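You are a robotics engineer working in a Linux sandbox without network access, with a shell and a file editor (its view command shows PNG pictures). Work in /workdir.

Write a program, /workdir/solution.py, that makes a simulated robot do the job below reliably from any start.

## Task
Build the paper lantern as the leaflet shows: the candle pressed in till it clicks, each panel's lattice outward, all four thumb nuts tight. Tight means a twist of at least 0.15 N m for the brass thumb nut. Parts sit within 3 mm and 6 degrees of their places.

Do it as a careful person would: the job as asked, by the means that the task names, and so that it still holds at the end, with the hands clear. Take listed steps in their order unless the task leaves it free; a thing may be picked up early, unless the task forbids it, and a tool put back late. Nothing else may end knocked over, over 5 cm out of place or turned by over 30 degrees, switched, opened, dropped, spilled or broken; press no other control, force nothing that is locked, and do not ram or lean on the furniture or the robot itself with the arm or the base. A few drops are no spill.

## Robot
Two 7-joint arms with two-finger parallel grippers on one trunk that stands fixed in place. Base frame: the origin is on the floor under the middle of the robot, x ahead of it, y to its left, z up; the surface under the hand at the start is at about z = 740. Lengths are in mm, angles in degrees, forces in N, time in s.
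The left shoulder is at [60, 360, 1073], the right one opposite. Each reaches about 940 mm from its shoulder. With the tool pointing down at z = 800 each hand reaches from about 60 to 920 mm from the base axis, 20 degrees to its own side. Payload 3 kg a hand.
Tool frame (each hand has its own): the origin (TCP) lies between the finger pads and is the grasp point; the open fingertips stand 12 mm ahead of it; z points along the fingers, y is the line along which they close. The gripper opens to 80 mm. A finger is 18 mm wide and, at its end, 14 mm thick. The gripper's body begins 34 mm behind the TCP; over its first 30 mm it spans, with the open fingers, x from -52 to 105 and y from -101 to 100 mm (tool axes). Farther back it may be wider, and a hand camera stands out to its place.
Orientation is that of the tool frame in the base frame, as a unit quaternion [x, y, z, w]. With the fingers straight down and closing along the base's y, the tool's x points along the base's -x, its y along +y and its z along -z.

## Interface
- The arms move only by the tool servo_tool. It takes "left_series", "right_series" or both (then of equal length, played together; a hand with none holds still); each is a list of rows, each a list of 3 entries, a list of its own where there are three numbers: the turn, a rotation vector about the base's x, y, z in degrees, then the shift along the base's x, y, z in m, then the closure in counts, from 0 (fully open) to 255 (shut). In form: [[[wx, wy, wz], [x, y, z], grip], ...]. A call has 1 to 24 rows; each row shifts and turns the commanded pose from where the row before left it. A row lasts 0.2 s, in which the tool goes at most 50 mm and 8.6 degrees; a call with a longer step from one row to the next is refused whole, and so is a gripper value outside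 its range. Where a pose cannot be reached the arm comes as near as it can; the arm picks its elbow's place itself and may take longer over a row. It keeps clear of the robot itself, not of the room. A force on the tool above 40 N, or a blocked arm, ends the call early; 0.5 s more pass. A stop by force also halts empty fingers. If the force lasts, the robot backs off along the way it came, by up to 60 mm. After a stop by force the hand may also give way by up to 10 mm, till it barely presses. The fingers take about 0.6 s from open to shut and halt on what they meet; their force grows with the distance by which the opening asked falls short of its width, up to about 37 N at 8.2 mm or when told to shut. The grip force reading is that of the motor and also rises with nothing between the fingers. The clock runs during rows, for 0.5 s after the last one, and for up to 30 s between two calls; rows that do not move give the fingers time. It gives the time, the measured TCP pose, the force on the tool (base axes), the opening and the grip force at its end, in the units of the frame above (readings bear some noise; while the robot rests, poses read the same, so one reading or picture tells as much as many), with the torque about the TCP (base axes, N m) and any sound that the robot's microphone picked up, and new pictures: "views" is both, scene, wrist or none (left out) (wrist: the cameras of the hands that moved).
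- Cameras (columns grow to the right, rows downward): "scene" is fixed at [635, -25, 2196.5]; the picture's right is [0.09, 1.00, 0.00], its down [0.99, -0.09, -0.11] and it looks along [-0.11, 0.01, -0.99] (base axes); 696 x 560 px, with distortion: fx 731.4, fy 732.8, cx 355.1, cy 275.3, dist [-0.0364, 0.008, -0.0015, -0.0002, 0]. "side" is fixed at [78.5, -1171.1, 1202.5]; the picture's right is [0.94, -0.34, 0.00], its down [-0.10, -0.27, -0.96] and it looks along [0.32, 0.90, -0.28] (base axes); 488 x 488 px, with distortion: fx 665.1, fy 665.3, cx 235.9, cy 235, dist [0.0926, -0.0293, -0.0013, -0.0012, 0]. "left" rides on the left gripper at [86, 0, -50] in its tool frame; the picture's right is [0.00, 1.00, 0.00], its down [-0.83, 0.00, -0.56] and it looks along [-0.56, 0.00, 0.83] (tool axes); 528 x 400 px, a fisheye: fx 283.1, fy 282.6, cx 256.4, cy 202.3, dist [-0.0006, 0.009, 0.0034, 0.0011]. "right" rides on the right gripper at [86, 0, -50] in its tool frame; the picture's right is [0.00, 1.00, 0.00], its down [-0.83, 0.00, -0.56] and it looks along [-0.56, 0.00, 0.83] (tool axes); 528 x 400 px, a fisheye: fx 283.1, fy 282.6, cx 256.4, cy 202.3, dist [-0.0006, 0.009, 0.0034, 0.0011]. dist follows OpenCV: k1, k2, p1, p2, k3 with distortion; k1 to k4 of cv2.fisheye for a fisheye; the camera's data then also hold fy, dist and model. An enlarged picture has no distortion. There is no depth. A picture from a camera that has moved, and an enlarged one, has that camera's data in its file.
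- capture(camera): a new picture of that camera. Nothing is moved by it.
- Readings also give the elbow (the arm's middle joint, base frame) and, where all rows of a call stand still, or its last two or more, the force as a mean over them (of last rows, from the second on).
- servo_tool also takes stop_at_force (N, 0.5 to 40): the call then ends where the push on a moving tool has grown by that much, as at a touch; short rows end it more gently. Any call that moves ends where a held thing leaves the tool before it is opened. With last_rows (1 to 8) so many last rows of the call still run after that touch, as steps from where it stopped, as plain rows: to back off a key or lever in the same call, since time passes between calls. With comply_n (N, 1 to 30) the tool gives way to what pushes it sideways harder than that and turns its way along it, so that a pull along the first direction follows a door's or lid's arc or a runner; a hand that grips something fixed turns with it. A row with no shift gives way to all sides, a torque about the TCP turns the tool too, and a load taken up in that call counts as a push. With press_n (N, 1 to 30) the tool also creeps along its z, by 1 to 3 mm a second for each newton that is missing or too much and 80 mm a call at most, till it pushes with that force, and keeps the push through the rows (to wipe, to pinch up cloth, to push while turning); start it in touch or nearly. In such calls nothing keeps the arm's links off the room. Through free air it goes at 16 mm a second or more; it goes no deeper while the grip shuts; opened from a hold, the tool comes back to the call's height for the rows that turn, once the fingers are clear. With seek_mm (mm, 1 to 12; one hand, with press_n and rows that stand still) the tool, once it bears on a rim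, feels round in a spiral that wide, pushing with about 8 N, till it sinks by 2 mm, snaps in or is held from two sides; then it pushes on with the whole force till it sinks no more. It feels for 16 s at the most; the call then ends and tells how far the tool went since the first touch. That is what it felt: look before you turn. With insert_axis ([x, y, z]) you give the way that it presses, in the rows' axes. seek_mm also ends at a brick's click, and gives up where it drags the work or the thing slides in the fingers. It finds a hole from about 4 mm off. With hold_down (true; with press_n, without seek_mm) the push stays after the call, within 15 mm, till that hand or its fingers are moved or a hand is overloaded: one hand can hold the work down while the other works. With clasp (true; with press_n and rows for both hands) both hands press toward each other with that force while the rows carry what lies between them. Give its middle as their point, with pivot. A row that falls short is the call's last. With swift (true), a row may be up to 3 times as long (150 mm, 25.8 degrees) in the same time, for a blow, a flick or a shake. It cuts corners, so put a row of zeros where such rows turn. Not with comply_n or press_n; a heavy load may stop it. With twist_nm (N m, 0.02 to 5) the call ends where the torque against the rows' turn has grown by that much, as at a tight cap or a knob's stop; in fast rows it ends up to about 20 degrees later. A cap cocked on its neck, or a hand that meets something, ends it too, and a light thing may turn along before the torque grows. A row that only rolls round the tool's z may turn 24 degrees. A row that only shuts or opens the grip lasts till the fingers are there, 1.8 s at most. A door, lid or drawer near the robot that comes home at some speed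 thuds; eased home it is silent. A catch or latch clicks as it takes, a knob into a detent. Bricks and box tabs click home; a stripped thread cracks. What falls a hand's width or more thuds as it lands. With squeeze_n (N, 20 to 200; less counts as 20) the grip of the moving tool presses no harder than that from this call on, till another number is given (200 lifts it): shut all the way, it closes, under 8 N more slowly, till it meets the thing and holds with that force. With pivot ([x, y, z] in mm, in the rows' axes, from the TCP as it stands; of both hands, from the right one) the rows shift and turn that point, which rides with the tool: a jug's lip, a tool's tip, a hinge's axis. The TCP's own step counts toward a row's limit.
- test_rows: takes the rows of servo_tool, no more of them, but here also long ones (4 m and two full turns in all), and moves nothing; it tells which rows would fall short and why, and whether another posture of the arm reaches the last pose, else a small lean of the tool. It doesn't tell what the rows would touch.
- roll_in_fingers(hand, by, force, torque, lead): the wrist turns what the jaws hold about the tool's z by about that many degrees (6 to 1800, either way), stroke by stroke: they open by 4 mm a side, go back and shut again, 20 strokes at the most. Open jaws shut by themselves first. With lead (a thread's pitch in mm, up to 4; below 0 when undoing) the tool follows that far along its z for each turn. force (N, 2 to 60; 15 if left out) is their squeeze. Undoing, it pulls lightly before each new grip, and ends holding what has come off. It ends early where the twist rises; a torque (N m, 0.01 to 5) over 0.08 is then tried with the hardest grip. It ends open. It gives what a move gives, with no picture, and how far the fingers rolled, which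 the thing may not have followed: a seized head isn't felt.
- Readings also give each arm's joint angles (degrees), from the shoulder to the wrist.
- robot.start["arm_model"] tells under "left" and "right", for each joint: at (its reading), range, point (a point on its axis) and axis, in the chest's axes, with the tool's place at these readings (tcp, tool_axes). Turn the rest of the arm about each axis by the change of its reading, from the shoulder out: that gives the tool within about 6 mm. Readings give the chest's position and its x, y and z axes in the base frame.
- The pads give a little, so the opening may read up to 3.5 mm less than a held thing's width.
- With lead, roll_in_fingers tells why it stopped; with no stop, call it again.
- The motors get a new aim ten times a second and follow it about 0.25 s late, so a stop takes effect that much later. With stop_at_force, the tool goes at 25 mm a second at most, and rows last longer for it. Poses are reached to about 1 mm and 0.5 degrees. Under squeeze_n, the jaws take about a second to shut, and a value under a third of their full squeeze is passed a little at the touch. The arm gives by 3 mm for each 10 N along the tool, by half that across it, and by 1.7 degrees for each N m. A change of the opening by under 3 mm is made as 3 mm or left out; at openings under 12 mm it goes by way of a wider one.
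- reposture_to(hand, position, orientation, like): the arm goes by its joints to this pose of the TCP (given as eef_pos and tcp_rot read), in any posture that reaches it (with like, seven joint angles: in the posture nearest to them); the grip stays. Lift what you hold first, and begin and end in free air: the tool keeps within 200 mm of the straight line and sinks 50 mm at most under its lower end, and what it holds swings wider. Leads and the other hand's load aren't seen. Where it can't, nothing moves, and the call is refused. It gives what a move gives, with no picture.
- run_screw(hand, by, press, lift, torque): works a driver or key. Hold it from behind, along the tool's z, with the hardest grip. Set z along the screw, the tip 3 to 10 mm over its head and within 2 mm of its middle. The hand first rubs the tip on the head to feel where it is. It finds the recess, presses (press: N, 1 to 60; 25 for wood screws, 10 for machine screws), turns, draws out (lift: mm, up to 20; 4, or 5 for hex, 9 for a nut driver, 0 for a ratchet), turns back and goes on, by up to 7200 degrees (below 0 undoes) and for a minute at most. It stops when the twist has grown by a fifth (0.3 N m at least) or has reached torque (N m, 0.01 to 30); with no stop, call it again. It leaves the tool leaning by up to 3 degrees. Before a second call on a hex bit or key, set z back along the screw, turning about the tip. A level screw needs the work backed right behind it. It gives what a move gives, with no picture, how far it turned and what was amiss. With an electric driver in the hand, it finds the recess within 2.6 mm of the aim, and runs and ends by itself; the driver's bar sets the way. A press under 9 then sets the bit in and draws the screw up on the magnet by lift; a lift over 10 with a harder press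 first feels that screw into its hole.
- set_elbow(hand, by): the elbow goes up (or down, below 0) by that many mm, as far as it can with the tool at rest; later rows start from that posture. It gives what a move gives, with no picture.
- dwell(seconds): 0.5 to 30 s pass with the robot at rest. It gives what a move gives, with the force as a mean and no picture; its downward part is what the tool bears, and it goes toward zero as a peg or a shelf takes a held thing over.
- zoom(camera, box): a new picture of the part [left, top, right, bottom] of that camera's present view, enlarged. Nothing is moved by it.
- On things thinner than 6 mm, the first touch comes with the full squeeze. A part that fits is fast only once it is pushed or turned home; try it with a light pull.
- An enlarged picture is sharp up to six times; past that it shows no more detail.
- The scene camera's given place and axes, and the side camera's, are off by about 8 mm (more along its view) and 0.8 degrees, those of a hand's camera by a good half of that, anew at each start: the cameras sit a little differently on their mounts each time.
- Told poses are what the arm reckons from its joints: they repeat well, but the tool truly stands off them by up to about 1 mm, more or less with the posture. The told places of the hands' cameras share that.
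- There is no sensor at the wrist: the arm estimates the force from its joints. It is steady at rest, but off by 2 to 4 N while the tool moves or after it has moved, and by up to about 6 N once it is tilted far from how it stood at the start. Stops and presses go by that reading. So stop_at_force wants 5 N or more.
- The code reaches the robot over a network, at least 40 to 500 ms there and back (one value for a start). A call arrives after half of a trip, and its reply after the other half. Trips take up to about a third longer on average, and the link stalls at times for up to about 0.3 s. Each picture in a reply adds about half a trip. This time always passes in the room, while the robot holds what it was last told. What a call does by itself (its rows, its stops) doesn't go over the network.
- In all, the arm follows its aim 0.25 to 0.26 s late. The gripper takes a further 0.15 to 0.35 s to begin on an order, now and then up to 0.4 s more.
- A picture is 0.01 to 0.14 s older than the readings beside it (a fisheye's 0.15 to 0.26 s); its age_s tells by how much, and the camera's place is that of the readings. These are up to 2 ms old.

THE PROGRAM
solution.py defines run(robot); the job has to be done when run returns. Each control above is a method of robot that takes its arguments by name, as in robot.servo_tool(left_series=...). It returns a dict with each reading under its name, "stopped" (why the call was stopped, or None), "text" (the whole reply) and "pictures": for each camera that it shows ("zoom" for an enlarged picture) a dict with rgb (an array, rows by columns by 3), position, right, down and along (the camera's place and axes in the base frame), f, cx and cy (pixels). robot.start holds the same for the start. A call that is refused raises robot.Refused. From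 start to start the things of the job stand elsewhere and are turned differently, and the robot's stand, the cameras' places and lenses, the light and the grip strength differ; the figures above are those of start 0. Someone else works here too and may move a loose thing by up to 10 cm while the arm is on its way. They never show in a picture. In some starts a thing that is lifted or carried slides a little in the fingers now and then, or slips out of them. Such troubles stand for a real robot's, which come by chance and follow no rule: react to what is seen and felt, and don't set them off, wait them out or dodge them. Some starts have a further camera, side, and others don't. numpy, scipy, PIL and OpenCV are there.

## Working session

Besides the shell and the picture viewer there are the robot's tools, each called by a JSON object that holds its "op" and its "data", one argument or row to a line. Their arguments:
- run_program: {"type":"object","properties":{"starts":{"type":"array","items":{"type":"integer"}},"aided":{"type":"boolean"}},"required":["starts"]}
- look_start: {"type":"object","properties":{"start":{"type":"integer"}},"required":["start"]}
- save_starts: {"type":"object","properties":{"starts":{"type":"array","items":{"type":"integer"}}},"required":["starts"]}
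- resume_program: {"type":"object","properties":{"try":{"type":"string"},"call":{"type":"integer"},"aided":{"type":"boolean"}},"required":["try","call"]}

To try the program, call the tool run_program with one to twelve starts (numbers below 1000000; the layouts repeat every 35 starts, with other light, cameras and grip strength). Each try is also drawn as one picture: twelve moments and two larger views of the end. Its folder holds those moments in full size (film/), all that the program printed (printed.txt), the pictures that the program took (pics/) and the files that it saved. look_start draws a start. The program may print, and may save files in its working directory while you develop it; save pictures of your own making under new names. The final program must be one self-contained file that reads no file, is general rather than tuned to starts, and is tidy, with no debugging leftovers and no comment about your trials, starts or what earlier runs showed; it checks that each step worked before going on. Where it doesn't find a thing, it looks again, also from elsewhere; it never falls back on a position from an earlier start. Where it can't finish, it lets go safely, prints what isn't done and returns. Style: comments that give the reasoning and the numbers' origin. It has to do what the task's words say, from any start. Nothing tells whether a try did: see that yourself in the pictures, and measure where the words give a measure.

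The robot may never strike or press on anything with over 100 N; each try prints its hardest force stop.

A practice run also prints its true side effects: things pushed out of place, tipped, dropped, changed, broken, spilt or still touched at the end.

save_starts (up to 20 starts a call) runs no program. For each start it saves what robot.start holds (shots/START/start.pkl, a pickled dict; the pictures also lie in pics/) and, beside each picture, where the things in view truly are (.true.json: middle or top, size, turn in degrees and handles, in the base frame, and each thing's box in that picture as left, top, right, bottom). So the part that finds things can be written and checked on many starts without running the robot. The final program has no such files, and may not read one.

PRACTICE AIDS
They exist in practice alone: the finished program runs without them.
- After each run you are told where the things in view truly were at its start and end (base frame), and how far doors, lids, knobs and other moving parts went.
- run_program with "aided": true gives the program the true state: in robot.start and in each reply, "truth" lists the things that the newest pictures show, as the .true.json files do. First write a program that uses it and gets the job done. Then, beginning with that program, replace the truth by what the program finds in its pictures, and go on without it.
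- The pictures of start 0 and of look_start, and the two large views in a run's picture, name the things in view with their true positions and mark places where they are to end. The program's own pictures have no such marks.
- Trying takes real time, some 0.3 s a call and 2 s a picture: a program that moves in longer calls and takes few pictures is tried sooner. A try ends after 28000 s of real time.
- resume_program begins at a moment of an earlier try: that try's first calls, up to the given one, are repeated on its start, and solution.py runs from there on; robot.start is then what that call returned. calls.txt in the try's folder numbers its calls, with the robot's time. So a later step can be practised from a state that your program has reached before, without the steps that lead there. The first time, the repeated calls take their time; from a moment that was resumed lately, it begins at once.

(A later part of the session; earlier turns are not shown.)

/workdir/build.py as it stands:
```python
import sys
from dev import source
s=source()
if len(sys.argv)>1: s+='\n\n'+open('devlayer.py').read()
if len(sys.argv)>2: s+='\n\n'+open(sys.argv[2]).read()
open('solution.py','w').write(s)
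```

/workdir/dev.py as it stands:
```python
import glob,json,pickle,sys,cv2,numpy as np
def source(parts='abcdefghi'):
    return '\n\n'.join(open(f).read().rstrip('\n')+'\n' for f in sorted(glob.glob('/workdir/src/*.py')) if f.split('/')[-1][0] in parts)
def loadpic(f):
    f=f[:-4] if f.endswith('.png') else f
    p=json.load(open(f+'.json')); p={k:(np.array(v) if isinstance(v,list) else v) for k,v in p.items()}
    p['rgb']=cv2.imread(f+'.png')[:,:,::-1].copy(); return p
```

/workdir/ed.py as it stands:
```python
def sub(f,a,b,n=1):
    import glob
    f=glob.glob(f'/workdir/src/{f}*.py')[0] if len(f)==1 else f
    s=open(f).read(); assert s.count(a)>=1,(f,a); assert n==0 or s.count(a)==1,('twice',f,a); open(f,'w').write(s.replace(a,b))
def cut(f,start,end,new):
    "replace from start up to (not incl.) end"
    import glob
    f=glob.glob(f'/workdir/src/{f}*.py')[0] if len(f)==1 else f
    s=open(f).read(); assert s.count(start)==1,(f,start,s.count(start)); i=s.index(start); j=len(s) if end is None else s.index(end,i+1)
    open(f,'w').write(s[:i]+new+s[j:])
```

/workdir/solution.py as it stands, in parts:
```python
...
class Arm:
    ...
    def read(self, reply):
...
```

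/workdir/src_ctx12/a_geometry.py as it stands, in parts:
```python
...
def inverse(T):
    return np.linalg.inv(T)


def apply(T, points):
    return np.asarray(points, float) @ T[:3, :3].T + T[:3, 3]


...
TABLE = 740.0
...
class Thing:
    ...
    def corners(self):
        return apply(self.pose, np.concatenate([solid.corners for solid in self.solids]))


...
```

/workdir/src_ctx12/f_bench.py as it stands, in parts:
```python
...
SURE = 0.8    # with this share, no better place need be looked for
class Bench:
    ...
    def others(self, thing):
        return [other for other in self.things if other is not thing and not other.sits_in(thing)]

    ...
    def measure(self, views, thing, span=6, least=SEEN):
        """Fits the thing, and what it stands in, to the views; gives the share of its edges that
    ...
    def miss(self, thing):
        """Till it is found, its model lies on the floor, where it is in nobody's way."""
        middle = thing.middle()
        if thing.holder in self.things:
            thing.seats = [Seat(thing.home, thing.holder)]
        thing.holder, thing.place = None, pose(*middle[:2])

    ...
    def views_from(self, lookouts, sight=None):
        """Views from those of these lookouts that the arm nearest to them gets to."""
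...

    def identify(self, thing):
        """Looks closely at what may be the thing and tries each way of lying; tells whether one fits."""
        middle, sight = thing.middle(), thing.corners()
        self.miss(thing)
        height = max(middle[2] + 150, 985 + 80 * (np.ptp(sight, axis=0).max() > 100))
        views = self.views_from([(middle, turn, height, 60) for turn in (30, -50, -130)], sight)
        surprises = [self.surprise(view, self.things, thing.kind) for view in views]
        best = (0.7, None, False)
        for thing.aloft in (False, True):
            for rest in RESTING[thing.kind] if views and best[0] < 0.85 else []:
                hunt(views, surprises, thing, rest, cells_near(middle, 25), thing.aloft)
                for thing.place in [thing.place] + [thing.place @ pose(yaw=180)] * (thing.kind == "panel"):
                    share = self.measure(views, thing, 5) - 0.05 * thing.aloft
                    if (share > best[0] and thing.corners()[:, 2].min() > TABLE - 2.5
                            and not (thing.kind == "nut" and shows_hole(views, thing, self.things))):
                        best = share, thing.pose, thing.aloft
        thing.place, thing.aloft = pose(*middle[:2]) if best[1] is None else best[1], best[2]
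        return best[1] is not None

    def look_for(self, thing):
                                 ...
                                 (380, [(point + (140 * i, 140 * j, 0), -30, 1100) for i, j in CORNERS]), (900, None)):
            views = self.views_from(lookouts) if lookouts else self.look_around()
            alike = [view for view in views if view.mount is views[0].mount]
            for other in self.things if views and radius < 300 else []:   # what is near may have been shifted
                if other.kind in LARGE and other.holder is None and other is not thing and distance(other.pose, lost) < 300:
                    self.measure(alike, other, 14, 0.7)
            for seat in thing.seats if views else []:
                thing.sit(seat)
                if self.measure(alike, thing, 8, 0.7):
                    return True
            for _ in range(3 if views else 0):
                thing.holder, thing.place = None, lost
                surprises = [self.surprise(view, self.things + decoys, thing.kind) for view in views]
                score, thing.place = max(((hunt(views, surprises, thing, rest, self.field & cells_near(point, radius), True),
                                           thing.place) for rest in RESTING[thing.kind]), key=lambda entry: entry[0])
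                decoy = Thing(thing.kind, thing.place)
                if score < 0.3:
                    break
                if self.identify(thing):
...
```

View /workdir/m.png

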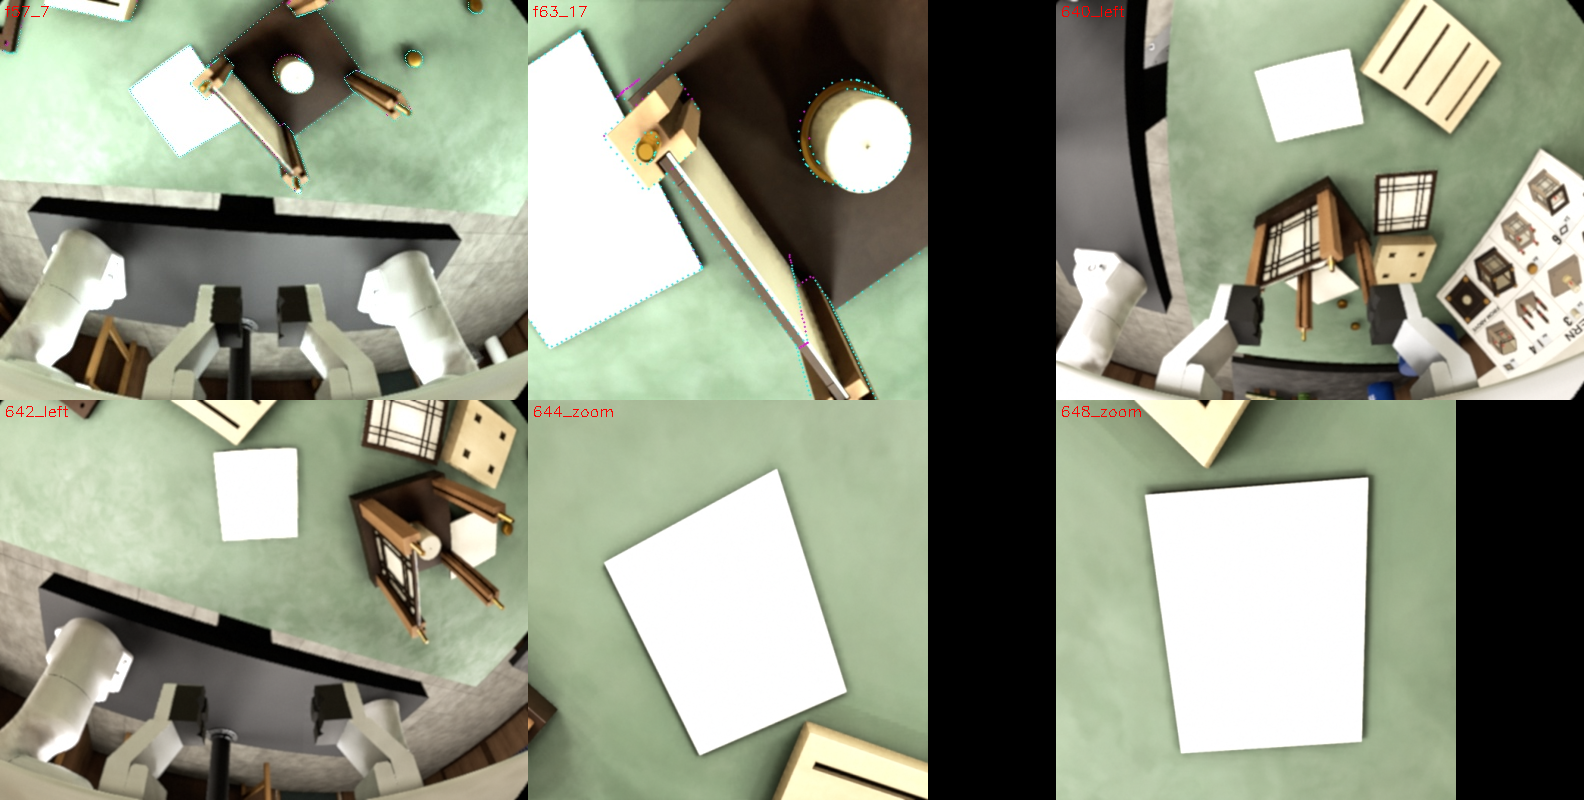

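```bash
cd /workdir; sed -n 60,229p src/a_geometry.py; sed -n 1,75p src/e_plan.py
```

```text
def distance(a, b):
    """Between two poses, as seen from above."""
    return np.linalg.norm(a[:2, 3] - b[:2, 3])


def unit(vectors):
    return vectors / np.maximum(np.linalg.norm(vectors, axis=-1, keepdims=True), 1e-9)


def tool(x, y, z, yaw=0.0, lean=0.0):
    """The tool pointing down. At yaw 0 its camera is on the robot's side; a positive lean points
    the fingers away from the camera's side, which lowers the camera."""
    return pose(x, y, z, yaw) @ pose(pitch=180 - lean)


def tool_yaw(T):
    return np.degrees(np.arctan2(-T[0, 1], T[1, 1]))


# ---------------------------------------------------------------------------------------------
# The parts, as measured in enlarged pictures
# ---------------------------------------------------------------------------------------------

TABLE = 740.0
GREEN, DARK, WOOD, PALE, BRASS, WHITE, BLACK, HAND = range(8)


class Solid:
    """An upright convex prism of one material."""

    def __init__(self, material, outline, bottom, top, spacing=2.5):
        self.material = material
        outline = np.asarray(outline, float)
        count = len(outline)
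        low = np.c_[outline, np.full(count, bottom)]
        high = np.c_[outline, np.full(count, top)]
        sides = np.roll(low, -1, axis=0) - low
        self.corners = np.r_[low, high]
        self.normals = np.r_[unit(np.cross(sides, [0, 0, 1])), [[0, 0, -1], [0, 0, 1]]]
        self.offsets = np.r_[(self.normals[:count] * low).sum(1), -bottom, top]
        edges = zip(np.r_[low, high, low], np.r_[low + sides, high + sides, high])
        points, tangents = [], []
        for a, b in edges:
            length = np.linalg.norm(b - a)
            samples = int(np.clip(length / spacing, 4 if count == 4 else 1, 30))
            if length > 0.9:
                points.append(a + np.outer((np.arange(samples) + 0.5) / samples, b - a))
                tangents.append(np.tile((b - a) / length, (samples, 1)))
        self.edge_points = np.concatenate(points) if points else np.empty((0, 3))
        self.edge_tangents = np.concatenate(tangents) if points else np.empty((0, 3))
        # What the hand has to keep off: the edges, and rings across the top.
        rim = self.edge_points[self.edge_points[:, 2] == top][::4]
        self.surface = np.concatenate([self.edge_points[::2], self.corners]
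                                      + [rim + share * (high.mean(0) - rim) for share in (0.25, 0.5, 0.75)])


def box(material, x, y, z):
    """Each of x, y, z is a range, or a width around zero."""
    (x0, x1), (y0, y1), (z0, z1) = [(-r / 2, r / 2) if np.isscalar(r) else sorted(r) for r in (x, y, z)]
    return Solid(material, [(x0, y0), (x1, y0), (x1, y1), (x0, y1)], z0, z1)


def drum(material, diameter, z, x=0.0, y=0.0, spacing=2.5):
    count = int(np.clip(diameter * 1.5, 10, 32))
    angles = np.arange(count) * 2 * np.pi / count
    radius = diameter / (1 + np.cos(np.pi / count))
    return Solid(material, np.c_[x + radius * np.cos(angles), y + radius * np.sin(angles)], *z, spacing)


PITCH = 60.0          # the posts stand this far from the lantern's middle, both ways
BASE_TOP = 30.0
CUP_RIM = 41.0
CANDLE_LENGTH = 55.0
POST_LENGTH = 130.0   # from the shoulder to the top of the wood
TENON = 18.0
STUD_TOP = 152.0      # over the post's shoulder
PANEL_HEIGHT = 129.0
FRAME_THICKNESS = 14.0
NUT_HEIGHT = 17.0
CORNERS = [(-1, -1), (1, -1), (1, 1), (-1, 1)]
POST_HOLES = [pose(30 * i, 30 * j, 28) for i, j in CORNERS]   # in their stands
PANEL_SLOTS = [pose(0, y, 8) for y in (-60, -20, 20, 60)]

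# A part's origin is the middle of the face that it stands on; a post's is at its shoulder.
# A post's grooves face its +x and +y, a panel's lattice its -y, a candle's wick its +z.
SHAPES = {
    "base": [box(DARK, 150, 150, (0, BASE_TOP)), drum(BRASS, 44.5, (BASE_TOP, CUP_RIM))]
    + [box(BLACK, (53.5 * i, 66.5 * i), (53.5 * j, 66.5 * j), (29.9, 30.01)) for i, j in CORNERS],
    "candle": [drum(WHITE, 36, (2, CANDLE_LENGTH - 2)), drum(WHITE, 33, (0, CANDLE_LENGTH))],
    "post": [box(WOOD, 20, 20, (0, POST_LENGTH)), box(WOOD, 12, 12, (3 - TENON, 0)),
             drum(BRASS, 6, (POST_LENGTH, STUD_TOP - 1.5)), drum(BRASS, 3.6, (POST_LENGTH, STUD_TOP))],
    "stud": [drum(BRASS, 6, (POST_LENGTH, STUD_TOP - 1.5), spacing=0.7)],
    "panel": [box(DARK, 109, (-2.25, 1.25), (0, PANEL_HEIGHT)), box(WHITE, 109, (1.25, 2.25), (0, PANEL_HEIGHT))],
    "frame": [box(DARK, 150, (49 * i, 75 * i), (0, FRAME_THICKNESS)) for i in (-1, 1)]
    + [box(DARK, (49 * i, 75 * i), 98, (0, FRAME_THICKNESS)) for i in (-1, 1)]
    + [drum(BLACK, 8, (13.9, 14.01), PITCH * i, PITCH * j) for i, j in CORNERS],
    "nut": [drum(BRASS, 24.2, (5, NUT_HEIGHT - 1.5)), drum(BRASS, 22, (4, NUT_HEIGHT)), drum(BRASS, 16, (0, 4)),
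            drum(BLACK, 6.5, (-0.01, 0.1), spacing=0.7)],
    "post stand": [box(PALE, 110, 110, (0, 28))],
    "panel stand": [box(PALE, 135, 160, (0, 26))],
}


class Thing:
    """A part at a pose. One that sits in another (its holder) moves with that one; its home is
    the middle of its play there."""

    def __init__(self, kind, place, holder=None, solids=None):
        self.kind, self.place, self.home, self.holder = kind, place, place, holder
        self.aloft = False   # it has come to rest on or against something
        self.seats = []      # where it is looked for first, should it be missed
        self.solids = SHAPES[kind] if solids is None else solids
        self.edge_points = np.concatenate([np.empty((0, 3))] + [solid.edge_points for solid in self.solids])
        self.edge_tangents = np.concatenate([np.empty((0, 3))] + [solid.edge_tangents for solid in self.solids])

    @property
    def pose(self):
        return self.place if self.holder is None else self.holder.pose @ self.place

    @pose.setter
    def pose(self, T):
        self.place = T if self.holder is None else inverse(self.holder.pose) @ T

    def hand_to(self, holder):
        T = self.pose
        self.holder = holder
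        self.pose = T

    def settle(self):
        """Onto the table, or home in its holder, so that the errors of many fits don't add up."""
        if self.holder:
            self.place = self.home
        elif not self.aloft:
            self.place = raised(self.place, TABLE - self.corners()[:, 2].min())

    def sit(self, seat):
        self.holder, self.place, self.home, self.aloft = seat.holder, seat.place, seat.place, False

    def turn_round(self, yaw):
        self.place, self.home = self.place @ pose(yaw=yaw), self.home @ pose(yaw=yaw)

    def sits_in(self, other):
        return self.holder is not None and (self.holder is other or self.holder.sits_in(other))

    def middle(self):
        corners = self.corners()
        return (corners.min(0) + corners.max(0)) / 2

    def corners(self):
        return apply(self.pose, np.concatenate([solid.corners for solid in self.solids]))


def cast(origin, directions, things):
    """The material that each ray meets first (the table if nothing else), and how far off."""
    reach = np.full(len(directions), np.inf)
    material = np.full(len(directions), GREEN)
    for thing in things:
        back = inverse(thing.pose)
        start, rays = apply(back, origin), directions @ back[:3, :3].T
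        for solid in thing.solids:
            middle = solid.corners.mean(0) - start
            radius = np.linalg.norm(solid.corners - start - middle, axis=1).max()
            near = np.flatnonzero(middle @ middle - (rays @ middle) ** 2 < radius ** 2)
            slope = rays[near] @ solid.normals.T
            steps = (solid.offsets - solid.normals @ start) / np.where(np.abs(slope) < 1e-9, 1e-9, slope)
            enter = np.where(slope < 0, steps, -np.inf).max(1)
            leave = np.where(slope >= 0, steps, np.inf).min(1)
            hit = (enter < leave) & (enter > 0) & (enter < reach[near])
            reach[near[hit]], material[near[hit]] = enter[hit], solid.material
    return material, reach
# ---------------------------------------------------------------------------------------------
# Choosing grips and ways
# ---------------------------------------------------------------------------------------------

CLEAR_HEIGHT = 948.0   # the lantern with a nut standing on a stud reaches up to 939
SLIDERS = ("post", "panel", "candle")   # these can slide some 15 mm in the fingers and still be held


def hand_boxes(opening):
    """The hand as boxes in the tool frame (x, |y| and z, each from and to), as measured in
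    pictures. All but the fingers carry a margin of 4 mm."""
    inner = opening / 2
    return np.array([
        [-9.5, 9.5, inner, inner + 15, -5, 10.5], [-6, 6, inner, inner + 15, 10, 12],   # fingertips
        [-11, 11, inner, inner + 19, -10, -5], [-12, 12, inner, inner + 28, -34, -10],  # fingers
        [-21, 21, 0, 105, -110, -33], [-30, 30, 0, 105, -110, -43],                     # body
        [70, 99, 0, 17, -110, -47], [28, 113, 0, 17, -110, -67],                        # camera
        [-57, -28, 0, 34, -110, -41],                                                   # plug
        [-68, 68, 0, 68, -270, -106]])                                                  # wrist


def box_gaps(points, boxes):
    """From the nearest of these points to the nearest of these boxes; 0 inside."""
    outside = np.maximum(boxes[:, None, 0::2] - points, points - boxes[:, None, 1::2]).clip(0)
    return np.sqrt((outside ** 2).sum(-1).min(initial=1e6))


def room(arm, T, opening, obstacles):
    """How far the hand and the forearm keep off the obstacles at this pose; 0 if they touch them
    or the table."""
    boxes = hand_boxes(opening)
    extremes = np.stack([boxes[:, 0:2], boxes[:, [3, 3]] * [-1, 1], boxes[:, 4:6]], 1) * T[2, :3, None]
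    lowest = T[2, 3] + extremes.min(2).sum(1).min()
    if lowest < TABLE + 1:
        return 0.0
    obstacles = obstacles[obstacles[:, 2] > lowest - 25]
    wrist, toward_elbow = arm.forearm(T)
    along = np.clip((obstacles - wrist) @ toward_elbow, 0, FOREARM)
    forearm = np.linalg.norm(obstacles - wrist - np.outer(along, toward_elbow), axis=1).min(initial=1e3) - 75
    fork = cdist(arm.fork(T), obstacles[obstacles[:, 2] > wrist[2] - 150]).min(initial=1e3) - arm.fork_radius
    local = apply(inverse(T), obstacles[np.linalg.norm(obstacles - T[:3, 3], axis=1) < 300])
    local[:, 1] = np.abs(local[:, 1])
    return max(0.0, min(forearm, fork, box_gaps(local, boxes)))


def column_room(arm, T, opening, obstacles, straight=25):
    """The least room on the way up from this pose, whose first part has to be straight."""
    if not (arm.reaches(T) and arm.reaches(raised(T, straight))):
        return 0.0
    least = np.inf
    for height in (0, 15, 35, 60, 90, 130, 180):
        least = min(least, room(arm, arm.pulled_in(raised(T, height)), opening, obstacles))
        if least == 0:
            break
    return least


def load_room(load, T, obstacles):
    """How far the box around a thing keeps off the obstacles when the thing is at this pose."""
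    corners = np.concatenate([solid.corners for solid in load.solids])
    near = obstacles[np.linalg.norm(obstacles - T[:3, 3], axis=1) < 200]
    return box_gaps(apply(inverse(T), near), np.c_[corners.min(0), corners.max(0)].reshape(1, 6))


def route(arm, start, goal, opening, obstacles, load=None, grip=None):
    """A clear way up, across and down, or None. load: what is held, with the tool at grip in its frame."""
    hang, floors = 35.0, [CLEAR_HEIGHT]
    slack = 2.4 if load is not None and load.kind in SLIDERS else 1
    if load is not None:
        corners = apply(inverse(load.pose @ grip), load.corners())
        hang = max(12.0, *(T[2, 3] - apply(T, corners)[:, 2].min() for T in (start, goal)))
        floors = [TABLE + 45, TABLE + 110, CLEAR_HEIGHT]   # what is carried low cannot fall far
    inward = -arm.outward(between(start, goal, 0.5))
    aside = unit(goal[:2, 3] - start[:2, 3])[::-1] * [1, -1]
    for floor in floors:
```

```bash
cd /workdir; cat > /tmp/p.py <<'E'
from ed import *
sub('f','''    def identify(self, thing):
        """Looks closely at what may be the thing and tries each way of lying; tells whether one fits."""
        middle, sight = thing.middle(), thing.corners()
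        self.miss(thing)
        height = max(middle[2] + 150, 985 + 80 * (np.ptp(sight, axis=0).max() > 100))
        views = self.views_from([(middle, turn, height, 60) for turn in (30, -50, -130)], sight)
''','''    def close_views(self, middle, sight):
        height = max(middle[2] + 150, 985 + 80 * (np.ptp(sight, axis=0).max() > 100))
        return self.views_from([(middle, turn, height, 60) for turn in (30, -50, -130)], sight)

    def clashes(self, thing):
        """Whether much of the thing would be inside others, whose edges may pass for its own."""
        points = (thing.corners() + thing.middle()) / 2
        inside = [(apply(inverse(other.pose), points) @ solid.normals.T < solid.offsets + 0.5).all(1)
                  for other in self.others(thing) for solid in other.solids]
        return np.any(inside, 0).mean() > 0.2

    def identify(self, thing):
        """Looks closely at what may be the thing and tries each way of lying; tells whether one fits."""
        middle, sight = thing.middle(), thing.corners()
        self.miss(thing)
        views = self.close_views(middle, sight)
''')
sub('f','''thing.corners()[:, 2].min() > TABLE - 2.5
''','''thing.corners()[:, 2].min() > TABLE - 2.5 and not self.clashes(thing)
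''')
sub('f','''                if self.measure(alike, thing, 8, 0.7):
                    return True
''','''                share = self.measure(alike, thing, 8, 0.45)
                if share > SURE or share and self.measure(self.close_views(thing.middle(), thing.corners()), thing, 5, 0.65):
                    return True
''')
E
python3 /tmp/p.py; cat x_resume.py; ls runs/055_start80/*.pkl | xargs -n1 basename | tr '\n' ' '; grep -E "fit 1 panel:" runs/044_start80/log.txt | cut -c1-80 | head -12
```

```text
def load_state(f,robot):
    D=pickle.load(open(f,'rb')); b=Lantern(robot); T=[]
    for k,p,h,ho,fi in D['things']:
        t=Thing(k,p); t.home=h; T.append(t)
    for t,(k,p,h,ho,fi) in zip(T,D['things']):
        t.holder=None if ho is None else (T[ho] if isinstance(ho,int) else [a.hand for a in b.arms if a.name==ho][0])
        if fi: b.fitted.append(t)
    for t,al in zip(T,D.get('aloft',[])): t.aloft=al
    for t in T:
        if t.holder is None: t.home=t.place
    b.way_made=True; b.things=T; b.base=b.of_kind('base')[0]
    for a,(m,bal,aim,cl,lens) in zip(b.arms,D['arms']):
        a.mount.pose=m; a.balance=bal; a.closure=cl; a.lens=Lens.__new__(Lens); vars(a.lens).update(lens)
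    b.clutter,b.table,b.field,b.work_spot,b.panels_sorted=D['clutter'].astype(float),D['table'],D['field'],D['work'],D['sorted']; b.calibrated=b.surveyed=True
    h=np.zeros(GRID.shape[:2]); np.maximum.at(h,cell_at(b.clutter),b.clutter[:,2]-740); b.raise_clutter(D['heights']>0 if 'heights' in D else ndimage.binary_opening(ndimage.maximum_filter(h,3)>0,np.ones((10,10))))
    return b
def truth(robot,cam,name):
    T=robot.capture(camera=cam)['truth']
    if isinstance(T,dict): T=sum(T.values(),[])
    return [t for t in T if name in t['name']]
state110.pkl state132.pkl state184.pkl state20.pkl state214.pkl state245.pkl state304.pkl state318.pkl state342.pkl state362.pkl state382.pkl state51.pkl state91.pkl step0.pkl step103.pkl step116.pkl step175.pkl step205.pkl step228.pkl step267.pkl step275.pkl step310.pkl step33.pkl step333.pkl step354.pkl step374.pkl step394.pkl step75.pkl  244    503   fit 1 panel:0.99 panel stand:0.98 panel:1.00 panel:0.98 | panel st
 254    518       fit 1 panel:1.00 base:0.90 post:0.94 post:0.95 post:0.95 post:
 257    523       fit 1 panel:0.99 base:0.90 post:1.00 post:0.89 post:0.98 post:
 268    542     fit 1 panel:1.00 base:0.89 post:1.00 post:0.90 post:0.96 candle:
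 274    557   fit 1 panel:0.32 panel stand:0.96 panel:0.85 panel:0.82 | panel st
 274    557   fit 1 panel:0.99 panel stand:0.98 panel:0.85 panel:0.82 | panel st
 283    573       fit 1 panel:1.00 base:0.87 post:0.85 post:0.89 post:0.38 post:
 286    578       fit 1 panel:0.98 base:0.86 post:0.97 post:0.90 post:0.25 post:
 292    591     fit 1 panel:1.00 base:0.94 post:0.92 post:0.93 post:0.88 panel:1
 297    601   fit 1 panel:0.93 panel stand:0.99 panel:0.99 | panel stand(0.5 -0.
 307    618       fit 1 panel:1.00 base:0.81 post:0.50 post:0.98 post:0.90 post:
 311    624       fit 1 panel:0.97 base:0.62 post:0.12 post:1.00 post:0.91 post:
```

```bash
cd /workdir; python3 build.py dev; python3 -c "import ast;ast.parse(open('solution.py').read())"
```

```text
(no output)
```

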